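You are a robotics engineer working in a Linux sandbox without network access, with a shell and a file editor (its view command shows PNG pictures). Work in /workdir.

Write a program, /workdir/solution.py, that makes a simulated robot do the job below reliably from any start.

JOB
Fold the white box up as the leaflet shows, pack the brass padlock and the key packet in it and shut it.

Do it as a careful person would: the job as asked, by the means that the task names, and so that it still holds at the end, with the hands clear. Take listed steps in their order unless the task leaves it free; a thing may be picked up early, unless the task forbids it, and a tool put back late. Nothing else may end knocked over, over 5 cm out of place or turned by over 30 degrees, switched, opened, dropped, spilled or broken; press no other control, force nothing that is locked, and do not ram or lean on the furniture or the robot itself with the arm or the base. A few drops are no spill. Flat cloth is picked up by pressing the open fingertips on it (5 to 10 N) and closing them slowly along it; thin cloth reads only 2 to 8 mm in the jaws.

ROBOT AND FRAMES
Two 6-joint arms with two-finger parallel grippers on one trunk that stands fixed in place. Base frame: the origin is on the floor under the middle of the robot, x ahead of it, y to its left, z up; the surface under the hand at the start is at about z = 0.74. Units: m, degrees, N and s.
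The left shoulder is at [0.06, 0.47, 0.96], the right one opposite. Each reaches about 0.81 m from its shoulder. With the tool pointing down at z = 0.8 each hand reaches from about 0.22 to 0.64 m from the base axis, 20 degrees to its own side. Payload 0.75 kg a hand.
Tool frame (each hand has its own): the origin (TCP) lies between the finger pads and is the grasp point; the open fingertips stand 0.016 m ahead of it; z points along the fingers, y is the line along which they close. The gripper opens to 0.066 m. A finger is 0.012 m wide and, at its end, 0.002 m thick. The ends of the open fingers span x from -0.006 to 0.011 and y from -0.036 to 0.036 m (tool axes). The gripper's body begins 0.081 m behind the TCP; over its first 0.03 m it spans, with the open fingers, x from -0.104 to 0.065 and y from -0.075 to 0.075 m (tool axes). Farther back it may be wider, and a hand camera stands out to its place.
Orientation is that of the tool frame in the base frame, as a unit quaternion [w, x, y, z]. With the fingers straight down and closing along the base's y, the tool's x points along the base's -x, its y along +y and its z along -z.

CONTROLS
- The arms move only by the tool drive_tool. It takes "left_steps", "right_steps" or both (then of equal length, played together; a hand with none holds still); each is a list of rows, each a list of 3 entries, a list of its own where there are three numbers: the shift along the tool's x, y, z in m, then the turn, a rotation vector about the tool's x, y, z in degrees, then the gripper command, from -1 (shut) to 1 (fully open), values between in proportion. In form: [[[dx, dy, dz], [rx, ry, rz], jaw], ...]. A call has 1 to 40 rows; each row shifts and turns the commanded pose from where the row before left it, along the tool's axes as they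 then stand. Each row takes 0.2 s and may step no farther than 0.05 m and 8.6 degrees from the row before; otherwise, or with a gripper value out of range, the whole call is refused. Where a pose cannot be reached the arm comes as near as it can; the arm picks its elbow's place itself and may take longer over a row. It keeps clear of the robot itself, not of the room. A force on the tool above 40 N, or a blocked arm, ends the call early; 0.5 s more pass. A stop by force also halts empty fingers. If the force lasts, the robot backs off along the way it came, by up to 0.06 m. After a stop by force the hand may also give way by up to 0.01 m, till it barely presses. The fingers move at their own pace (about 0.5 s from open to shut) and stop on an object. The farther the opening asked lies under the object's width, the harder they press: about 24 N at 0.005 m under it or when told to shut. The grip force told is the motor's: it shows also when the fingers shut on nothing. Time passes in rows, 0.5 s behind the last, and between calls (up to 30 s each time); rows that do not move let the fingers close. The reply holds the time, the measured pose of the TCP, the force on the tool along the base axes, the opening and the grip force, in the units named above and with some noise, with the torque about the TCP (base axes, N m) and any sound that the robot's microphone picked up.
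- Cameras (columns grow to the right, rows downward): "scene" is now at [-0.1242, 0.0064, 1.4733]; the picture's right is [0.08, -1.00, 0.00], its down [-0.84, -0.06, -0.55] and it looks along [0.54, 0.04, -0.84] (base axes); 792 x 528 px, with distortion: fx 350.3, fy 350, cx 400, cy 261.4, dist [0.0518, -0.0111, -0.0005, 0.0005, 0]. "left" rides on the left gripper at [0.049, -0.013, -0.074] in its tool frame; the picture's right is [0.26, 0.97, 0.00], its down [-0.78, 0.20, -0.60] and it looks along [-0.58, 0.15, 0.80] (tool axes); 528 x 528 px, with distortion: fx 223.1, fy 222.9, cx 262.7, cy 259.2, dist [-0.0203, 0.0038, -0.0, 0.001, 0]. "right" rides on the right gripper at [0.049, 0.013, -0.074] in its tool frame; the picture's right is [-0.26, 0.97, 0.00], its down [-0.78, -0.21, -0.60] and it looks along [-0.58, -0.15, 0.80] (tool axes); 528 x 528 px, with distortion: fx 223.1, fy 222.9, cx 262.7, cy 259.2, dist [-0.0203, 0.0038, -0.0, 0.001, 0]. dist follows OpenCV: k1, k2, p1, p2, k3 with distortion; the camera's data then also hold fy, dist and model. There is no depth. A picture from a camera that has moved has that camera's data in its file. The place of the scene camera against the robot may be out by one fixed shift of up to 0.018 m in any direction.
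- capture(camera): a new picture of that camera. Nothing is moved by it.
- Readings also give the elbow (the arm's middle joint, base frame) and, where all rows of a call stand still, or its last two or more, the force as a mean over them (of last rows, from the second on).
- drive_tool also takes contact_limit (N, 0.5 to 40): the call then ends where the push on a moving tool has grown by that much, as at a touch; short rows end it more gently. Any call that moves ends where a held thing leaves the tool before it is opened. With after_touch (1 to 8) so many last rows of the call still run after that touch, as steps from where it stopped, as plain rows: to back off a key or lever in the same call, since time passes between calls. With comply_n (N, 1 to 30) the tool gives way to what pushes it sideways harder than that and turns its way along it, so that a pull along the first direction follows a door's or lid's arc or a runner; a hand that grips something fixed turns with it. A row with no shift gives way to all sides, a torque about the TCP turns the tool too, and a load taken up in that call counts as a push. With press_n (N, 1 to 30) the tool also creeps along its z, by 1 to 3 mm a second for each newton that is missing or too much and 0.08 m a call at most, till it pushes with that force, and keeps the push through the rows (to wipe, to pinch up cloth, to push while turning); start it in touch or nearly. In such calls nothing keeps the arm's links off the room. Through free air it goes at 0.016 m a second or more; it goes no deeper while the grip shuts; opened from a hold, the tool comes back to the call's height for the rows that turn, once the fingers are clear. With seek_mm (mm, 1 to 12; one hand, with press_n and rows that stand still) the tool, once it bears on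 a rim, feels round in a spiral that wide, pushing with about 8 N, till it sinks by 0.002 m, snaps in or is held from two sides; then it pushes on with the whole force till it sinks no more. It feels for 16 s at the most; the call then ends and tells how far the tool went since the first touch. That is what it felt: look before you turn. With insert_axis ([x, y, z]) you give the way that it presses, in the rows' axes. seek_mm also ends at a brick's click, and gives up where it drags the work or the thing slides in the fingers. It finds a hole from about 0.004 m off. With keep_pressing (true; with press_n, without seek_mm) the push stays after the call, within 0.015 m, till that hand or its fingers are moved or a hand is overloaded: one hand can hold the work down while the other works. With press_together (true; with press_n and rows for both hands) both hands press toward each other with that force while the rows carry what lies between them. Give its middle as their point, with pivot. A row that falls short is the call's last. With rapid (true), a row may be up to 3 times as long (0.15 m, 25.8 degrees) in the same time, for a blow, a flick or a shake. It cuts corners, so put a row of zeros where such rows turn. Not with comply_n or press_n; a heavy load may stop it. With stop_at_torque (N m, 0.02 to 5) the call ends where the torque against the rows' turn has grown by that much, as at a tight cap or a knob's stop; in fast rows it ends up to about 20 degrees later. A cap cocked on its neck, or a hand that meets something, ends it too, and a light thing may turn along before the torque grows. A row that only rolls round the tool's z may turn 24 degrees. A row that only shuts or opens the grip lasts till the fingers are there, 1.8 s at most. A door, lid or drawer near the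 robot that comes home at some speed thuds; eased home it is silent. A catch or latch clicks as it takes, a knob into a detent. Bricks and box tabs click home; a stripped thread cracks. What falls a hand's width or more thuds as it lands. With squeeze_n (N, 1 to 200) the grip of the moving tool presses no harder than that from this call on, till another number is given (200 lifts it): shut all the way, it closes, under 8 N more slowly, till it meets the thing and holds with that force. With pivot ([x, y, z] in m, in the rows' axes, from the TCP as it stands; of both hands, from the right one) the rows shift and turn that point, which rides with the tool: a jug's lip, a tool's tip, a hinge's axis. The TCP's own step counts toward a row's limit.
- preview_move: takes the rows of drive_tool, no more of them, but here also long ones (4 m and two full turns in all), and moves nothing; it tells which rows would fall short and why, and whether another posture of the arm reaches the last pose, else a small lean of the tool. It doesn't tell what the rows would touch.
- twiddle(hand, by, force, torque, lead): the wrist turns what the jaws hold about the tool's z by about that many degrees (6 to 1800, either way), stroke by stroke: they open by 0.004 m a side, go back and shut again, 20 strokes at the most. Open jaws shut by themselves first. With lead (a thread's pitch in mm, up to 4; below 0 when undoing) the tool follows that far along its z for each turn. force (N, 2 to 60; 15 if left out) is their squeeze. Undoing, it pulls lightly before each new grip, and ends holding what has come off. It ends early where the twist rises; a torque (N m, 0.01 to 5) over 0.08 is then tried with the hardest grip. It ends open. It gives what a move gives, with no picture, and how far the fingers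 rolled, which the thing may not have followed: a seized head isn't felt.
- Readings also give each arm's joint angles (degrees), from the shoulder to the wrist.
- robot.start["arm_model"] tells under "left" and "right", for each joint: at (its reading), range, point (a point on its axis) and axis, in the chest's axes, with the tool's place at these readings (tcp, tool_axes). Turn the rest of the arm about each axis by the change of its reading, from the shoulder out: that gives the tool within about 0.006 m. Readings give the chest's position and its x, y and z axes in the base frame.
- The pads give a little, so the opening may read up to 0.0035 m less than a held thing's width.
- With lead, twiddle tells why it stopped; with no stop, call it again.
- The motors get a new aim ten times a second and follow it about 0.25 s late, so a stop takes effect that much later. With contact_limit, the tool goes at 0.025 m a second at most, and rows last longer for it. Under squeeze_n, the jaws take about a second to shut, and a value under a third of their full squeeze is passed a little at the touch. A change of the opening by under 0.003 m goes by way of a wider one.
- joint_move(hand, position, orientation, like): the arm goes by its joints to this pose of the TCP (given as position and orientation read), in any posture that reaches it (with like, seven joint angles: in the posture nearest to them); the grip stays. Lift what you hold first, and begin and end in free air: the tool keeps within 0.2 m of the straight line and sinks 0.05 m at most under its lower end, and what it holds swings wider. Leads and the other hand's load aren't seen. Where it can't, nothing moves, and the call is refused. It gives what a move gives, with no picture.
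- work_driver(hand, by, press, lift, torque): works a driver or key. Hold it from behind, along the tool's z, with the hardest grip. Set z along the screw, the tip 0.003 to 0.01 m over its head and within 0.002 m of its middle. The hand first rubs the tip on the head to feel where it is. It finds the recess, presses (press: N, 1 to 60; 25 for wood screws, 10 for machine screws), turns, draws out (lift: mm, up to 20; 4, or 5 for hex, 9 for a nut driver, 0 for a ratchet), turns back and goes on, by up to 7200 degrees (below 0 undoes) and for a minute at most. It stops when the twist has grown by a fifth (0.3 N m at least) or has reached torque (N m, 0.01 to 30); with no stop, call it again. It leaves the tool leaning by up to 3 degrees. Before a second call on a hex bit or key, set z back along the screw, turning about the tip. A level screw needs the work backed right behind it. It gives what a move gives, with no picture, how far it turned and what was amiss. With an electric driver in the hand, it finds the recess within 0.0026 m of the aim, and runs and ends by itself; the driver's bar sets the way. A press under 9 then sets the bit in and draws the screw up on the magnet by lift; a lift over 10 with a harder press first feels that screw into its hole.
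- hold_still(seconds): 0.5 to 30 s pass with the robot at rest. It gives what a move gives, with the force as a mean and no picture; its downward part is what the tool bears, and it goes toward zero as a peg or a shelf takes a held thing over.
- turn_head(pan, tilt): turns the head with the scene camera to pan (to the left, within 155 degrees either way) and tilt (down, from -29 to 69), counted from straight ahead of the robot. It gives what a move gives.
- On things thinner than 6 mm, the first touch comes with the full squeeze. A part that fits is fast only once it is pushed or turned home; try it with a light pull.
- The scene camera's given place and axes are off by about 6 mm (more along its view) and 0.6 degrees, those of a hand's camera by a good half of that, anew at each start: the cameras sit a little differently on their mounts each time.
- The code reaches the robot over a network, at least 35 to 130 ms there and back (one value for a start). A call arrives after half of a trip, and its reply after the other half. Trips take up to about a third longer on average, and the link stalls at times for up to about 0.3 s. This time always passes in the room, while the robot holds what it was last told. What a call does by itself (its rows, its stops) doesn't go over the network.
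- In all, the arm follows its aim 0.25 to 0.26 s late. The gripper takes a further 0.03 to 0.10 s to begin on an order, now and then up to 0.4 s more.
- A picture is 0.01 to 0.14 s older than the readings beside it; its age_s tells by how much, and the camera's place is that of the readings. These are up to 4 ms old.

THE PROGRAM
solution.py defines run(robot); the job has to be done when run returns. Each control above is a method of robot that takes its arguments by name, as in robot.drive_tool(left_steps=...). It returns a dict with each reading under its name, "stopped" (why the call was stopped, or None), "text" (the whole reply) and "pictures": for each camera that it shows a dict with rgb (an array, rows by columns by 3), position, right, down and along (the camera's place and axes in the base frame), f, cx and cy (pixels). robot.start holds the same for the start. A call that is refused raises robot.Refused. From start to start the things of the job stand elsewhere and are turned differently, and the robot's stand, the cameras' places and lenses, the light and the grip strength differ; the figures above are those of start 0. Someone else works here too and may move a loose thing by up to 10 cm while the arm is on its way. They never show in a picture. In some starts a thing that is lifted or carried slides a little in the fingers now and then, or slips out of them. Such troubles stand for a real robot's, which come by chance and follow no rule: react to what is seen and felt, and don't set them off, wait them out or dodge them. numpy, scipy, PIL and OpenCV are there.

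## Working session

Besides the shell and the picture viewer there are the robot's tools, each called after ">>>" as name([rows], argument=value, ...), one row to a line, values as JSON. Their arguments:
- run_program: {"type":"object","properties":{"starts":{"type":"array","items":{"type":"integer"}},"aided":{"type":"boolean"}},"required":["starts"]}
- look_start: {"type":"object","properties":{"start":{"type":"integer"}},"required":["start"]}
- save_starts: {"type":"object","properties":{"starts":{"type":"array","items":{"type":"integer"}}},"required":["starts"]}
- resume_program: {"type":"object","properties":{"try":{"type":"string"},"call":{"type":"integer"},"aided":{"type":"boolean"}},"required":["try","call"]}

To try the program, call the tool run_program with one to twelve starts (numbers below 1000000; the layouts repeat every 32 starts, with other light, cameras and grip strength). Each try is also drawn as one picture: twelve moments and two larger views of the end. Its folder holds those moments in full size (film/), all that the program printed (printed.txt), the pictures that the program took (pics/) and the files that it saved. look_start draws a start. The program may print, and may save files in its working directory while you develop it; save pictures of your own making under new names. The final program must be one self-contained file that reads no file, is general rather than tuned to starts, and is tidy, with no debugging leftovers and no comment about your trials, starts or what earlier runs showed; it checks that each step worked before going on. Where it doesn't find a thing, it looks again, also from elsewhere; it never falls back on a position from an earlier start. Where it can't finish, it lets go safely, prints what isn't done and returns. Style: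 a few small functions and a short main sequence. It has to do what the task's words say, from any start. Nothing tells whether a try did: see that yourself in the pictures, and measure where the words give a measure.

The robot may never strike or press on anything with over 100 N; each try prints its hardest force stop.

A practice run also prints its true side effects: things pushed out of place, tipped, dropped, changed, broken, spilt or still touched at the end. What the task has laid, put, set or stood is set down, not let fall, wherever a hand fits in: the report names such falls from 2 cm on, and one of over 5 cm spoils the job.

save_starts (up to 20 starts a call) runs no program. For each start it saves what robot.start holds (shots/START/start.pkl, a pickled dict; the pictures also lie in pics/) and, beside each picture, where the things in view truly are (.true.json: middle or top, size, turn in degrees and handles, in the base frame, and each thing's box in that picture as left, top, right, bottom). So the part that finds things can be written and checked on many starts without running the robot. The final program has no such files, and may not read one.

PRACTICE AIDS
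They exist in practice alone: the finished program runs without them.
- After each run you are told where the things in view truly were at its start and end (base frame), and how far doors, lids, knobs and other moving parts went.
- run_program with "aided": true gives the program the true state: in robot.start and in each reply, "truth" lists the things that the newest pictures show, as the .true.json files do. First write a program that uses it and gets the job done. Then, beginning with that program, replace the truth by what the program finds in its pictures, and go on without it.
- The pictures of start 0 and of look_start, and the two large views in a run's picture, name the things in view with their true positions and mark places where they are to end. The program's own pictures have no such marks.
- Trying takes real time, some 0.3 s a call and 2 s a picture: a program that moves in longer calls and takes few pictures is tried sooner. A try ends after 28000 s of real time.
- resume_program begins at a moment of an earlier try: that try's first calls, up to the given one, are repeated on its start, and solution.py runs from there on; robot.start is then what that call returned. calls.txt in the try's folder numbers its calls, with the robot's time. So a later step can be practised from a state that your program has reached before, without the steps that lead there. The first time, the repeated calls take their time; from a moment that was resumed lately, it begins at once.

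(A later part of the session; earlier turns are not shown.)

View /workdir/runs/085_start129/film.png

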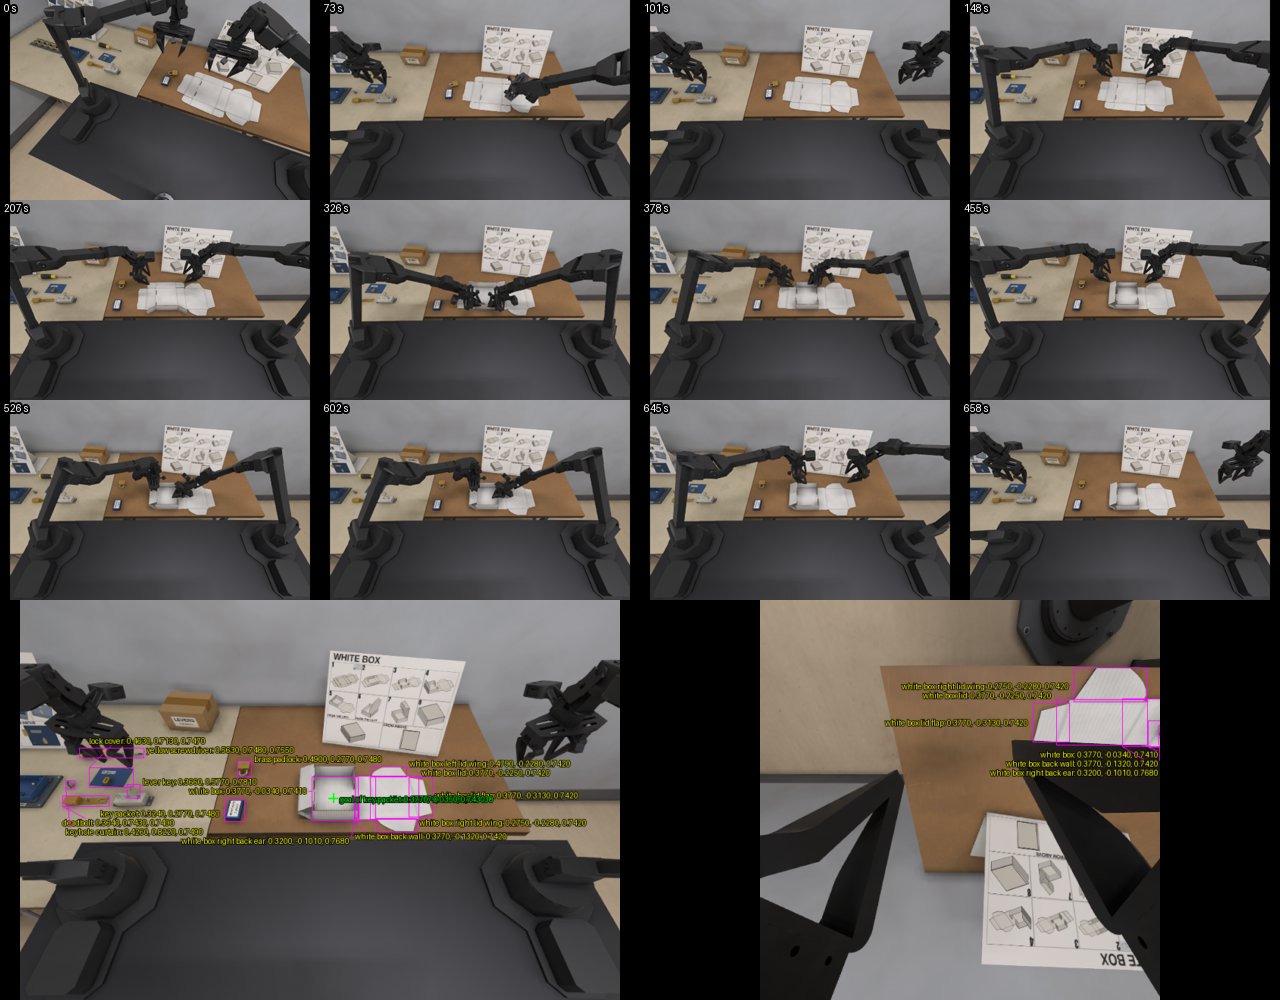

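```bash
cd /workdir; ls; ls dev runs keep; wc -l solution.py dev/*.py; free -m
```

```text
__pycache__
dev
keep
mk.sh
pics
runs
shots
solution.py
start0
tmp
dev:
all.py
bench.py
box.py
build.py
calib.py
calib_old.py
cam.py
core.py
core5.py
dbg.py
dbg5.py
dbg8.py
e1.py
e10.py
e11.py
e12.py
e13.py
e2.py
e3.py
e4.py
e5.py
e6.py
e7.py
e8.py
e9.py
eyes.py
f1.py
f2.py
f3.py
f4.py
f5.py
f6.py
f7.py
f8.py
f9.py
final.py
g1.py
h1.py
h2.py
h3.py
h4.py
h5.py
h6.py
head.py
i1.py
i2.py
job.py
kin.py
lib0.py
lib1.py
lib2.py
mock.py
mont.py
ops.py
ops5.py
ops6.py
ops7.py
ops8.py
ops_old.py
state.py
sub.py
sum.sh
tips.py
vis0.py
x1.py

keep:
dev084
fallback1.py

runs:
004_start0
005_start22
006_start22
007_start22
008_start1
009_start1
010_start7
011_start7
012_start7
013_start1
013_start23
013_start27
014_start23
015_start23
016_start23
017_start23
018_start23
019_start23
020_start1
021_start1
022_start1
023_start23
024_start23
025_start23
026_start23
027_start23
028_start23
029_start1
029_start27
030_start1
030_start27
031_start1
031_start27
032_start1
032_start27
033_start1
033_start23
033_start27
034_start1
034_start27
035_start1
035_start27
036_start1
037_start1
037_start23
037_start27
038_start1
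038_start23
038_start27
039_start1
039_start27
040_start1
040_start23
041_start1
042_start1
042_start23
043_start1
044_start1
044_start27
045_start1
045_start27
046_start1
046_start27
047_start1
047_start23
047_start27
048_start1
048_start23
048_start27
049_start1
049_start23
049_start27
050_start1
050_start23
050_start27
051_start23
052_start23
053_start23
054_start23
055_start23
056_start23
057_start23
058_start23
059_start23
060_start23
061_start23
062_start23
063_start23
064_start23
065_start23
066_start23
067_start23
068_start23
069_start23
070_start23
071_start23
072_start6
072_start9
073_start6
073_start9
074_start6
075_start6
076_start10
076_start17
076_start23
076_start28
076_start4
076_start6
077_start10
077_start11
077_start17
077_start19
077_start23
077_start28
077_start4
078_start4
079_start4
080_start4
081_start4
082_start12
082_start13
082_start14
082_start18
082_start2
082_start3
082_start5
082_start8
083_start35
083_start42
083_start47
083_start48
083_start52
083_start53
083_start56
083_start57
083_start58
083_start61
083_start62
083_start63
084_start38
084_start43
084_start49
084_start51
084_start60
084_start67
084_start74
084_start95
085_start128
085_start129
085_start132
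085_start135
  1430 solution.py
     2 dev/all.py
   212 dev/bench.py
   117 dev/box.py
    11 dev/build.py
     1 dev/calib.py
     1 dev/calib_old.py
     8 dev/cam.py
   311 dev/core.py
   270 dev/core5.py
    79 dev/dbg.py
    59 dev/dbg5.py
    82 dev/dbg8.py
    24 dev/e1.py
    13 dev/e10.py
    29 dev/e11.py
    25 dev/e12.py
    30 dev/e13.py
    23 dev/e2.py
    25 dev/e3.py
    18 dev/e4.py
    23 dev/e5.py
    25 dev/e6.py
    28 dev/e7.py
    27 dev/e8.py
    33 dev/e9.py
   224 dev/eyes.py
    16 dev/f1.py
    24 dev/f2.py
    27 dev/f3.py
    25 dev/f4.py
    29 dev/f5.py
    27 dev/f6.py
    31 dev/f7.py
    33 dev/f8.py
    54 dev/f9.py
    14 dev/final.py
    20 dev/g1.py
    23 dev/h1.py
    36 dev/h2.py
     6 dev/h3.py
    15 dev/h4.py
    13 dev/h5.py
    14 dev/h6.py
     5 dev/head.py
    19 dev/i1.py
    15 dev/i2.py
   149 dev/job.py
    27 dev/kin.py
    51 dev/lib0.py
    53 dev/lib1.py
   107 dev/lib2.py
    96 dev/mock.py
    17 dev/mont.py
   447 dev/ops.py
   363 dev/ops5.py
   224 dev/ops6.py
   327 dev/ops7.py
   328 dev/ops8.py
   100 dev/ops_old.py
     8 dev/state.py
     2 dev/sub.py
    12 dev/tips.py
    48 dev/vis0.py
     3 dev/x1.py
  5938 total
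               total        used        free      shared  buff/cache   available
Mem:            3984         313        3683          13         211        3671
Swap:              0           0           0
```

```bash
cd /workdir; cat dev/ops.py
```

```text
# ---------------------------------------------------------------- moving about

def easiest(arm, options, way=lambda option: option, rims=None, others=None, upright=0.3):
    """The option whose way (a list of poses) strains the arm least and, where that is little, leans and turns least."""
    def cost(option):
        poses = way(option)
        return (max(strain(arm, poses[::max(1, len(poses) // 4)] + poses[-1:], rims, others), 0.5)
                + upright * np.arccos(min(1, -poses[0].R[2, 2])) + np.linalg.norm(turn_between(arm.pose.R, poses[0].R)) / 3000)
    best = min(options, key=cost)
    PLAN.append('%s%.2f' % (arm.name[0], strain(arm, way(best), rims, others)) + ('' if strain.parts.max() < 0.9 else str(strain.parts.round(1))))  #dbg
    return best


def travel(*moves, clear=0.1):
    """Take each (arm, pose) there through free air. A hand that has to turn does so on its own side."""
    plans = {}
    for arm, goal in moves:
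        arm.load = np.zeros(3)
        here, there = (pose.shifted(Z * max(0, TABLE + clear - pose.tip[2]), push=(0, 0, 0)) for pose in (arm.pose, goal))
        turns = np.linalg.norm(turn_between(here.R, there.R)) > 30
        away, back = (pose.shifted(turns * (arm.outward * np.clip(0.14 - pose.tip @ arm.outward, 0, 0.1)
                                            + X * (np.clip(pose.tip[0], 0.33, 0.41) - pose.tip[0]))) for pose in (here, there))
        plans[arm] = arm.line([here, away], step=0.035) + arm.swing(back) + arm.line([there], step=0.035)
    drive(plans)
    for arm, _ in moves:
        if arm.adrift or np.linalg.norm(arm.measured().tip - arm.pose.tip) > 0.006:
            log('  rehome', arm.adrift, state(arm))  #dbg
            arm.home(arm.pose)
    if any(np.linalg.norm(arm.pose.tip - goal.tip) > 0.001 for arm, goal in moves):
        drive({arm: arm.line([goal], step=0.025) for arm, goal in moves})


def regain(arms):
    """After a stop: set down what is held, take both hands out of the work and fix where they are told to be."""
    for arm in arms:
        if arm.grip > 10 and arm.opening > 0.025:
            with contextlib.suppress(Trouble):
                drive({arm: arm.plain([Z * (TABLE + 0.005 - arm.measured().tip[2]) / 10] * 10, 0)}, contact_limit=15)
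    for _ in range(3):
        with contextlib.suppress(Trouble):
            drive({arm: arm.back_off() for arm in arms}, squeeze_n=200)
            break
    for arm in arms:
        with contextlib.suppress(Trouble):
            arm.read(arm.robot.hold_still(seconds=0.5))
            arm.home(arm.measured().but(push=(0, 0, 0), bite=0))


def leaning(lean, toward, jaws):
    """Tool axes with the fingers down, the hand leaning toward a bearing, and the jaws closing along another."""
    return rot(rot(Z, toward) @ Y, lean) @ frame(-Z, rot(Z, jaws) @ X)


def from_shoulder(arm, place, leans):
    """Tool axes for a hand that leans toward its shoulder, or a little aside of it."""
    to = SHOULDER[arm.name] - place
    return [leaning(lean, toward, toward + jaws) for lean in leans
            for toward in atand(to[1], to[0]) + np.array([-40, -20, 0, 20, 40]) for jaws in (0, 90, 180, 270)]


def drag(arm, box, goal):
    """Press the fingertips on the middle of the blank and draw it toward the goal. It follows most of the way."""
    by = goal.centre - box.centre
    by *= min(1.2, 0.12 / np.linalg.norm(by))
    place = box(0, 50, 3) - by * 0.15
    here, there = easiest(arm, ([Pose(place + by * t, R, 0.03) for t in (0, 1)] for R in from_shoulder(arm, place, (15, 30, 45))), rims=box.rims())
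    travel((arm, here.shifted(Z * 0.012)), (arm.other, aside(arm.other)))
    arm.go(here, here.but(push=-7 * Z), there.but(push=2.5 * unit(by) - 7 * Z), there, there.shifted(Z * 0.02), step=0.01)


def wall_grip(box, side, along, flip, lean):
    """A pose with the open jaws round a standing side."""
    out = box.x * side
    return Pose(box(87 * side, along, 28), rot(out, lean) @ frame(-Z, out * flip), 0.046)


def gripped(pose):
    return pose.but(gap=CARD, bite=0.01)


def slide(arms, box, goal):
    """Take a standing side and slide the box to the goal."""
    ways = [[wall_grip(b, side, along, flip, lean) for b in (box, goal)] for side in box.standing()
            for along in (-30, 0, 30) for flip in (1, -1) for lean in range(-40, 41, 10)]
    rims = np.vstack([box.rims(), goal.rims()])
    arm, (here, there) = min(((arm, easiest(arm, ways, rims=rims)) for arm in arms), key=lambda pair: strain(*pair, rims))
    travel((arm, here), (arm.other, aside(arm.other)))
    arm.go(*[gripped(here)] * 3, gripped(there), step=0.012, turn=3, squeeze_n=200)
    arm.go(there, there, there.shifted(Z * 0.06))


def aside(arm):
    """The hand as it stands, but out of the other's way."""
    return arm.pose.shifted(arm.outward * max(0, 0.27 - arm.pose.tip @ arm.outward))


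# ---------------------------------------------------------------- folding

def hold_down(arm, places, rims, way):
    """Pin the card with the shut fingertips on one of these places, while the other hand comes to the start of its way."""
    pose = easiest(arm, (Pose(place, R) for place in places for R in from_shoulder(arm, place, (25, 35, 45))),
                   lambda pose: [pose.but(push=(-8, 0, -22))], rims, way[::3] + way[-1:], 0.1)
    travel((arm, pose.shifted(Z * 0.012)), (arm.other, way[0]))
    arm.go(pose, pose.but(push=-18 * Z), step=0.006)


def braced(arm, poses, step=0.01, most=22):
    """One hand goes through these poses while the other, which pins the card, leans against its push."""
    plans = {arm: [], arm.other: []}
    down = min(most, 28 - np.linalg.norm(arm.other.force) - arm.other.pose.push[2])
    for pose in poses:
        plans[arm] += arm.line([pose], step)
        pin = arm.other.pose.but(push=[*pose.push[:2] * -0.5, -down])
        plans[arm.other] += arm.other.line([pin] * (len(plans[arm]) - len(plans[arm.other])))
    drive(plans)


class Across:
    """Poses with the jaws across a crease. Places are in mm and pushes in N, as (outward, upward) from the crease."""

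    def __init__(self, place, out, flip, lean):
        self.place, self.out, self.flip, self.plane = place, out, flip, np.column_stack([out, Z])
        self.axis, self.R = np.cross(out, Z), rot(out, lean) @ frame(-Z, -out * flip)

    def __call__(self, tip, roll=-6, push=(0, 0), gap=66):
        """The pose of the outer fingertip."""
        return Pose(self.place + self.plane @ tip * MM, rot(self.axis, roll) @ self.R, gap * MM, -self.flip, 0, self.plane @ push)

    def inner(self, tip, roll=-42, push=(0, 0), gap=0):
        """The pose of the inner fingertip."""
        return self(tip, roll, push, gap).but(finger=self.flip)

    def moved(self, by):
        other = copy.copy(self)
        other.place = self.place + by
        return other

    def tip(self, arm):
        return (arm.measured().tip - self.place) @ self.plane / MM

    def nudge(self, length, force):
        """Down on the table beside a flap, and against its edge."""
        return [self((length + 10, 14)), self((length + 10, -1.5)), self((length + 9, -1.5), push=(0, -4)),
                self((length, -1.5), push=(-4, -4)), self((length, -1.5), push=(-force, -4))]

    def sweep(self, lengths, width, angles, force=7):
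        """The finger's pad lifts a flap by its edge, slips under it and takes it over with its tip.

        Of a double crease the outer one gives way while the pad overhangs, and the inner one after that."""
        poses = []
        for a in angles:
            roll = np.interp(a, (32, 46, 76, 86), (-6, 12, 12, -10)) if len(lengths) > 1 else -6
            slipped, link = np.interp(a, (35, 80), (0, 11)), np.interp(a, (0, 32, 82, 180), (0, 16, 16, 114))
            edge = sum(lengths[:-1]) * heading(link) + lengths[-1] * heading(a) + 1.5 * heading(a - 90)
            bending = width * np.interp(a / len(lengths), (0, 13, 150), (0, 0.95, 1.2)) / (sum(lengths) - slipped)
            push = bending * heading(a + 90) - np.interp(a, (45, 80), (force, 1)) * heading(a)
            poses.append(self(edge - slipped * heading(max(a, 90 + roll)), roll, push))
        return poses


def acrosses(places, out, leans=range(-40, 41, 10)):
    return [Across(place, out, flip, lean) for place in places for flip in (1, -1) for lean in leans]


def beside(at, pin):
    """The same way across a crease, nearly in line with the pin."""
    return at.moved(at.axis * 0.85 * ((pin - at.place) @ at.axis))


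def start_flap(arm, at, lengths, width, first):
    """A slow stroke, aimed at the pin, leaves a flat flap's edge a little off the table, so that the next gets a sure hold."""
    length = sum(lengths)
    for force in (13, 15, 16):
        aimed = beside(at, arm.other.pose.tip)
        braced(arm, aimed.nudge(length, force))
        off = at.out * np.clip(aimed.tip(arm)[0] + 1 - length, -8, 5) * MM
        at, aimed = at.moved(off), aimed.moved(off)
        braced(arm, aimed.sweep(lengths, width, np.arange(2, first + 0.1, len(lengths)), force))
        BRIEF.append('off %.0f 1st(%.0f %s)' % (off @ at.out / MM, np.linalg.norm(aimed.tip(arm)) - length, moved()))  #dbg
        braced(arm, aimed.sweep(lengths, width, [first], 2) + aimed.nudge(length, 0)[:1] + at.nudge(length, width / 18)
               + at.sweep(lengths, width, np.linspace(6, first + 6, 6), width / 18))
        BRIEF.append('2nd(%.0f %s)' % (np.linalg.norm(at.tip(arm)) - length, moved()))  #dbg
        if np.linalg.norm(at.tip(arm)) > length - 9:
            return at
        braced(arm, at.sweep(lengths, width, [first], 0))
    raise Trouble('a flap would not lift')


def crease(arm, box, bend, places, out, lengths, width, top, pins, extra=0, seconds=4):
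    """While the other hand pins the blank, fold a flap far over from its present bend, so that it springs back to upright."""
    def way(at):
        down = at.nudge(sum(lengths), 0)[:2]
        return beside(at, pins[0]).nudge(sum(lengths), 0)[:2] + down + at.sweep(lengths, width, np.linspace(20, top, 5))
    first = 12 + 13 * len(lengths)
    at = easiest(arm, acrosses(places, out), way, box.rims(), [Pose(pins[0], leaning(40, 90 * arm.other.outward[1], 0))])
    hold_down(arm.other, pins, box.rims(), way(at) + [way(at)[-1].shifted(-out * 0.03)])
    if bend < 25:
        at = start_flap(arm, at, lengths, width, first)
    poses = at.sweep(lengths, width, np.arange(top, first + 9 if bend < 25 else 10, -8)[::-1])
    braced(arm, poses)
    BRIEF.append('%s %s' % (moved(), at.tip(arm).round()))  #dbg
    for push in np.arange(5, extra + 1, 3):
        if np.linalg.norm(arm.force) < 32 and atand(*at.tip(arm)[::-1]) < top + 2:
            arm.go(poses[-1].but(push=poses[-1].push - Z * push))
    for _ in range(2 * (top > 150)):
        arm.stiffen()
        arm.go(poses[-1])
    arm.robot.hold_still(seconds=seconds)
    arm.load = np.zeros(3)
    BRIEF.append('held %s %s F%s' % (moved(), at.tip(arm).round(), arm.force.round()))  #dbg
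    back = [pose.but(push=(0, 0, 0)) for pose in at.sweep(lengths, width, top * np.array([0.92, 0.8, 0.7, 0.58]))]
    braced(arm, back + [back[-1].shifted(out * 0.015 + Z * 0.02)], 0.02)


def raise_side(arms, box, side):
    """The right hand does this, unless the side's edge points well to the left."""
    arm = arms[int(box.x[1] * side < 0.25)]
    own = np.sign(box.y @ arm.outward)
    crease(arm, box, box.bends['side', side], [box(86.5 * side, y * own, 1.5) for y in (35, 50)], box.x * side, [53], 137, 148,
           [box(-20 * side, -y * own, 3) for y in (15, 25)], 23, 10)


def crease_wing(arm, box, side):
    crease(arm, box, box.bends['wing', side], [box(82 * side, 224, 1.5)], box.x * side, [44.6], 119, 160,
           [box(-25 * side, y, 3) for y in (178, 184)])


def crease_flap(arm, box):
    """The flap is left short of square, so that it presses on the front wall and keeps the lid shut."""
    crease(arm, box, box.bends['flap'], [box(0, 257.5, 1.5)], box.y, [44.1], 155, 112, [box(0, y, 3) for y in (150, 160)], 0, 1)


def fold_ear(arm, box, side, end):
    """While the other hand holds the side, one finger takes its ear round, and the jaws pinch it."""
    def way(flip, lean):
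        R = rot(box.x, -lean * end) @ frame(-Z, -box.x * side * flip)
        return [Pose(box((86.5 - u) * side, (68.3 + v) * end, 36), R, g * MM, flip) for u, v, g in (
            (-36 - 20 * splayed, 30, 0), (-8, 36, 0), (14, 36, 24), (32, 22, 52), (38, 0, 52), (36, -18, 52), (25 + gap / 2, -32, 52), (gap - 1.5, -32, gap))]
    gap, splayed = 17.5 if box.bends['ear', side, end] < 70 else 15, box.bends['ear', side, end] < -28
    grips = [wall_grip(box, side, -12 * end, flip, lean * end * side) for flip in (1, -1) for lean in (25, 30, 35, 40)]
    poses = easiest(arm, (way(flip, lean) for flip in (1, -1) for lean in (20, 25, 30, 35)), others=grips[2:3])
    grip = easiest(arm.other, grips, lambda grip: [grip], others=poses)
    travel((arm.other, grip), (arm, poses[0]))
    arm.other.go(*[gripped(grip)] * 3, squeeze_n=200)
    arm.go(*poses[1:-1], step=0.012)
    arm.go(poses[-1])
    arm.robot.hold_still(seconds=3)
    show('pinched', arm)  #dbg
    arm.go(*poses[-2:-6:-1], step=0.015)
    arm.other.go(grip, grip)


def sliding(arm, poses):
    """A braced move in which card slides between the jaws, so that it goes on where it is taken for a lost hold."""
    for way in (poses, poses[-1:], poses[-1:]):
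        with contextlib.suppress(Slipped):
            return braced(arm, way, 0.01, 16)


def rolling(at, bend):
    """From this bend on, a finger stands the front wall up and lays the inner wall over the ears, between the jaws."""
    if bend < 20:
        poses = [at.inner((128, 14)), at.inner((122, 3)), at.inner((104, 3), push=(-3, 0))]
        poses += [at.inner(far * heading(a), -42, 1.8 * heading(a + 90) - pull * heading(a), gap) for a, far, pull, gap in (
            (15, 102, 3, 0), (30, 98, 2, 0), (50, 94, 1, 0), (70, 91, 0, 0), (88, 89, 0, 20), (106, 88, 0, 44))]
        poses += [at.inner((0, 53) + far * heading(a), roll, 4 * heading(a + 90), gap) for a, far, roll, gap in ((135, 40, -38, 56), (152, 43, -30, 52))]
    elif bend <= 80:
        poses = [at(far * heading(bend - 14), -45) for far in (80, 42)]
        poses += [at(44 * heading(a), -45, 4 * heading(a + 90)) for a in np.linspace(bend, 88, 4)] + [at((1.5, 45), -32, (-5, -2), 56)]
    else:
        return [at((u, z), 0, gap=gap) for u, z, gap in ((8, 70, 50), (8, 50, 50), (4, 32, 45))]
    return poses + [at((1.5, z), roll, push, gap) for z, roll, push, gap in ((44, -22, (-5, -2), 47), (42, -11, (-4, -3), 43), (39, -3, (-3, -4), 43))]


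def tucking(at):
    """The inner fingertip follows the inner wall's end down as the jaws shut; higher up, the pad would catch that edge."""
    return [at((1.5, z), 0, (-3, -push), gap).about(0).but(bite=bite * MM) for z, gap, push, bite in (
        (28, 43, 6, 0), (19, 38, 7, 0), (11, 33, 7, 0), (11, 33, 7, 0), (11, 33, 7, 0), (11, 22, 4, 4), (11, 10, 2, 10))]


def retucking(at, z):
    """Where the tabs jam on the floor, the jaws take the inner wall lower down and the hand helps them with a pull."""
    return [at((1.5, z), 0, push, gap).about(0).but(bite=bite * MM) for push, gap, bite in (
        *[((0, 0), 30, 0)] * 3, ((3, 1), 20, 6), *[((7, 3), 10, 10)] * 4, *[((0, 0), 10, 10)] * 2)]


def seat_tabs(arm, box):
    """The jaws, which squeeze the inner wall against the ears, slide its tabs down into the slots.

    The fingertips, turned across the wall, then press its top level."""
    tight = arm.pose.but(push=(0, 0, 0))
    with contextlib.suppress(Slipped):
        arm.go(*[tight.shifted(-Z * 0.003, push=-push * Z) for push in (10, 16, 20, 24) for _ in range(4)])
    show('slid', arm, ['F', 'T', 'I'])  #dbg
    free = tight.but(gap=0.024, bite=0)
    top = easiest(arm, (Pose(box(0, -66, 58), frame(-Z, box.x * flip)) for flip in (1, -1)), lambda pose: [pose, free], others=[arm.other.pose])
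    arm.go(*[tight.shifted(-Z * 0.003, push=-3 * Z)] * 3, free, free, free.shifted(Z * 0.06), top.shifted(Z * 0.015), top.shifted(Z * 0.012), turn=8)
    show('free', arm, ['F', 'T', 'I'])  #dbg
    arm.go(*[top.but(push=-push * Z) for push in (0, 8, 15, 20, 24) for _ in range(3)], top, top.shifted(Z * 0.02))
    show('pressed', arm, ['F', 'T', 'I'])  #dbg


def roll_front(arm, box):
    """Stand the front wall up and lock it, from wherever it has got to, while the other hand pins the floor."""
    bend, pins = box.bends['front'], [box(0, y, 3) for y in (35, 50)]
    at = easiest(arm, acrosses([box(0, -71.6, 1.5)], -box.y, (-10, 0, 10)), lambda at: rolling(at, bend))
    poses = rolling(at, bend) + tucking(at)
    if bend < 20:
        crease(arm, box, 0, [box(0, -124.7, 1.5)], -box.y, [6.8, 51.1], 170, 64, pins, 0, 0.5)
        travel((arm, poses[0]))
    else:
        hold_down(arm.other, pins, box.rims(), poses)
    show('creased', arm)  #dbg
    braced(arm, poses[:max(1, len(poses) - 11)], 0.01, 16)
    show('over', arm)  #dbg
    for way in (poses[-11:] + poses[-1:] * 4, retucking(at, 8), retucking(at, 6)):
        sliding(arm, way)
        show('tight', arm, ['F', 'T', 'I'])  #dbg
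        if arm.opening < 0.012:
            return seat_tabs(arm, box)
    raise Trouble('the inner wall did not go down')


def lifting(at, start):
    """The shut fingers come in under the lid's end, which stands at this angle, and take it up with the back wall."""
    poses = [at.inner(186 * heading(start) + (u, -14)) for u in (50, 0)]
    poses += [at.inner(186 * heading(a) - (4, 14), push=heading(a + 90)) for a in np.linspace(start + 3, 62, 6)]
    return poses + [at.inner(far * heading(a), push=1.4 * heading(a + 90)) for a, far in ((76, 158), (92, 148))]


def raise_lid(arm, box):
    """A first stroke on the flap leaves the lid's end off the table, and a second stands the back wall up."""
    def first(at):
        poses = [at.inner((232, 14)), at.inner((222, 4))]
        poses += [at.inner(190.5 * heading(a), push=heading(a + 90) - pull * heading(a)) for a, pull in ((1.2, 4), (6, 4), (15, 3), (24, 2), (33, 2), (42, 2))]
        return poses + [at.inner(far * heading(a)) for a, far in ((30, 193), (18, 200), (8, 225))]

    def way(at):
        return first(at) * int(box.lid_slope() < 8) + lifting(at, max(5.5, box.lid_slope() - 6))
    at = easiest(arm, acrosses([box(0, 71.6, 1.5)], box.y, (-20, -10, 0, 10, 20)), way)
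    hold_down(arm.other, [box(0, y, 3) for y in (0, 10)], np.vstack([box.rims(), box.bent({'back': 85, 'lid': 15}).rims()]), way(at))
    braced(arm, way(at)[1:], 0.015, 16)
    show('up', arm)  #dbg
    arm.robot.hold_still(seconds=2)
    braced(arm, [pose.but(push=(0, 0, 0)) for pose in lifting(at, 30)[-2::-1]], 0.025, 16)


def closing(at, box):
    """One finger brings the lid over; the other then backs the back wall while the hand rolls the lid down."""
    def on_lid(back, lid, far, gap):
        return at.inner(52.8 * heading(back) + far * heading(back + lid), -42, 190 / far * heading(back + lid + 90), gap)
    back, lid = box.bends['back'], box.bends['lid']
    if box.lid_slope() < 60:
        poses, back, lid = lifting(at, box.lid_slope() - 8), 90, 2
    else:
        poses = [on_lid(back, lid - off, 90, 0).but(push=(0, 0, 0)) for off in (25, 0)]
    poses += [on_lid(np.interp(t, (0, 0.65), (back, 90)), lid + (56 - lid) * t, far, gap)
              for t, far, gap in ((0.33, 75, 20), (0.65, 60, 55), (0.85, 55, 66), (1, 54, 66))]
    return poses + [at((1.5, 37), roll, push, 64) for roll, push in ((-41, (-2, -2)), (-35, (-4, -8)), (-28, (-4, -11)), (-23, (-2, -5)))]


def pushing(at):
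    """The shut fingers hold the front wall down, and then come in over it against the flap."""
    return [at.inner((-5, 66), -52), at.inner((-5, 54), -52), at.inner((-5, 54), -52, (0, -16)), at.inner((45, 66), -52)] + [
        at.inner((u, 61), -26, (-push, 0)) for u, push in ((45, 0), (12, 3), (0, 4), (-11, 4))]


def shut_lid(arm, box):
    """One hand brings the lid over and backs the box, while the other pushes the flap in behind the front wall."""
    front = arm.other
    *over, backed, lower, tucked, down = easiest(arm, (closing(at, box) for at in acrosses([box(0, 71.6, 1.5)], box.y, (-20, -10, 0, 10))))
    above, touch, hold, clear, *push = easiest(front, map(pushing, acrosses([box(0, -71.6, 1.5)], -box.y, (-20, -10, 0, 10, 20))), others=[backed, down])
    travel((arm, over[0]), (front, above))
    front.go(touch, hold, step=0.006)
    arm.go(*over[1:], step=0.015, turn=3)
    show('over', arm)  #dbg
    arm.go(backed, turn=3)
    show('backed', arm)  #dbg
    front.go(touch, above, clear, *push[:2], step=0.01)
    drive({arm: arm.line([backed.but(push=backed.push - 2 * box.y)]), front: front.line(push[2:], 0.005)})
    show('pushed', front)  #dbg
    arm.go(lower, tucked, tucked, turn=2)
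    for _ in range(3):
        show('tucked', arm)  #dbg
        if arm.measured().tip[2] - tucked.tip[2] > 0.002:
            arm.stiffen(most=8)
            arm.go(tucked, tucked)
    front.go(push[1].but(push=(0, 0, 0)), clear, step=0.008)
    show('away', arm)  #dbg
    arm.load = np.zeros(3)
    arm.go(down, turn=2)
    show('down', arm)  #dbg
    press_lid(front, box, 0)
    arm.go(*(down.shifted(Z * up + box.y * out, push=(0, 0, 0)) for up, out in ((0.01, 0.008), (0.07, 0.02))))


def press_lid(arm, box, deeper):
    """The shut fingertips press the lid's end down level with the front wall, or so many mm deeper, and let the creases settle."""
    pose = easiest(arm, (at.inner((-24, 55 - deeper), -22) for at in acrosses([box(0, -71.6, 1.5)], -box.y, (-10, 0, 10))), lambda pose: [pose])
    travel((arm, pose.shifted(Z * 0.035)))
    arm.go(pose, *[pose.but(push=-2 * Z)] * 2, step=0.006)
    arm.robot.hold_still(seconds=5)
    show('pressed', arm)  #dbg
    arm.go(pose.shifted(Z * 0.005), pose.shifted(Z * 0.06), step=0.008)


# ---------------------------------------------------------------- carrying

def grasp(place, yaw, lean, tilt):
    """A pose with the open jaws round a thing, closing along a bearing."""
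    jaw = rot(Z, yaw) @ X
    return Pose(place + Z * (0.004 + 0.03 * abs(sind(tilt))), rot(np.cross(Z, jaw), tilt) @ rot(jaw, lean) @ frame(-Z, jaw), OPEN)


def plan_carry(arm, place, yaw, goal, goal_yaws, rims):
    """Where to take hold of a thing and where to let go. It is taken squarely where that is in reach."""
    for skews, tilts in (((0,), (0,)), ((-15, 0, 15), (-10, 0, 10))):
        way = easiest(arm, ([grasp(place, yaw + flip + skew, lean, tilt), grasp(goal, goal_yaw, lean, tilt)] for skew in skews for tilt in tilts
                            for flip in (0, 180) for lean in range(-45, 46, 9) for goal_yaw in goal_yaws), rims=rims)
        if strain(arm, way, rims) < 0.9:
            break
    return way


def rake(arm, place):
    """Draw a thing that is too far for the jaws toward the shoulder, with the fingertips behind it."""
    to = (SHOULDER[arm.name] - place) * (1, 1, 0)
    bearing, pull = atand(to[1], to[0]), min(0.13, np.linalg.norm(to) - 0.57)
    here, there = easiest(arm, ([Pose(place + unit(to) * far + Z * 0.008, leaning(each, bearing, bearing + jaws), 0.024)
                                 for far, each in ((-0.034, lean), (pull, 18))] for lean in (30, 35, 40, 45, 50, 54) for jaws in (90, 270)))
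    travel((arm, there.shifted(Z * 0.05)))
    arm.go(here.shifted(Z * 0.04), here, there, there.shifted(Z * 0.03 - unit(to) * 0.008), step=0.012)


def carry(arm, here, there, high):
    """Take hold of a thing, carry it so high over the table, and set it down."""
    def holding(pose):
        return pose.but(gap=0.04, bite=0.04)
    arm.go(here, *[holding(here)] * 3, squeeze_n=200)
    log('  grip', state(arm))  #dbg
    if not 0.027 < arm.opening < 0.05:
        raise Trouble('the jaws did not get the thing')
    arm.go(*(holding(pose.shifted(Z * high)) for pose in (here, there)), holding(there))
    free = there.but(gap=arm.opening + 0.014)
    arm.go(free, free, free.shifted(Z * 0.07))
```

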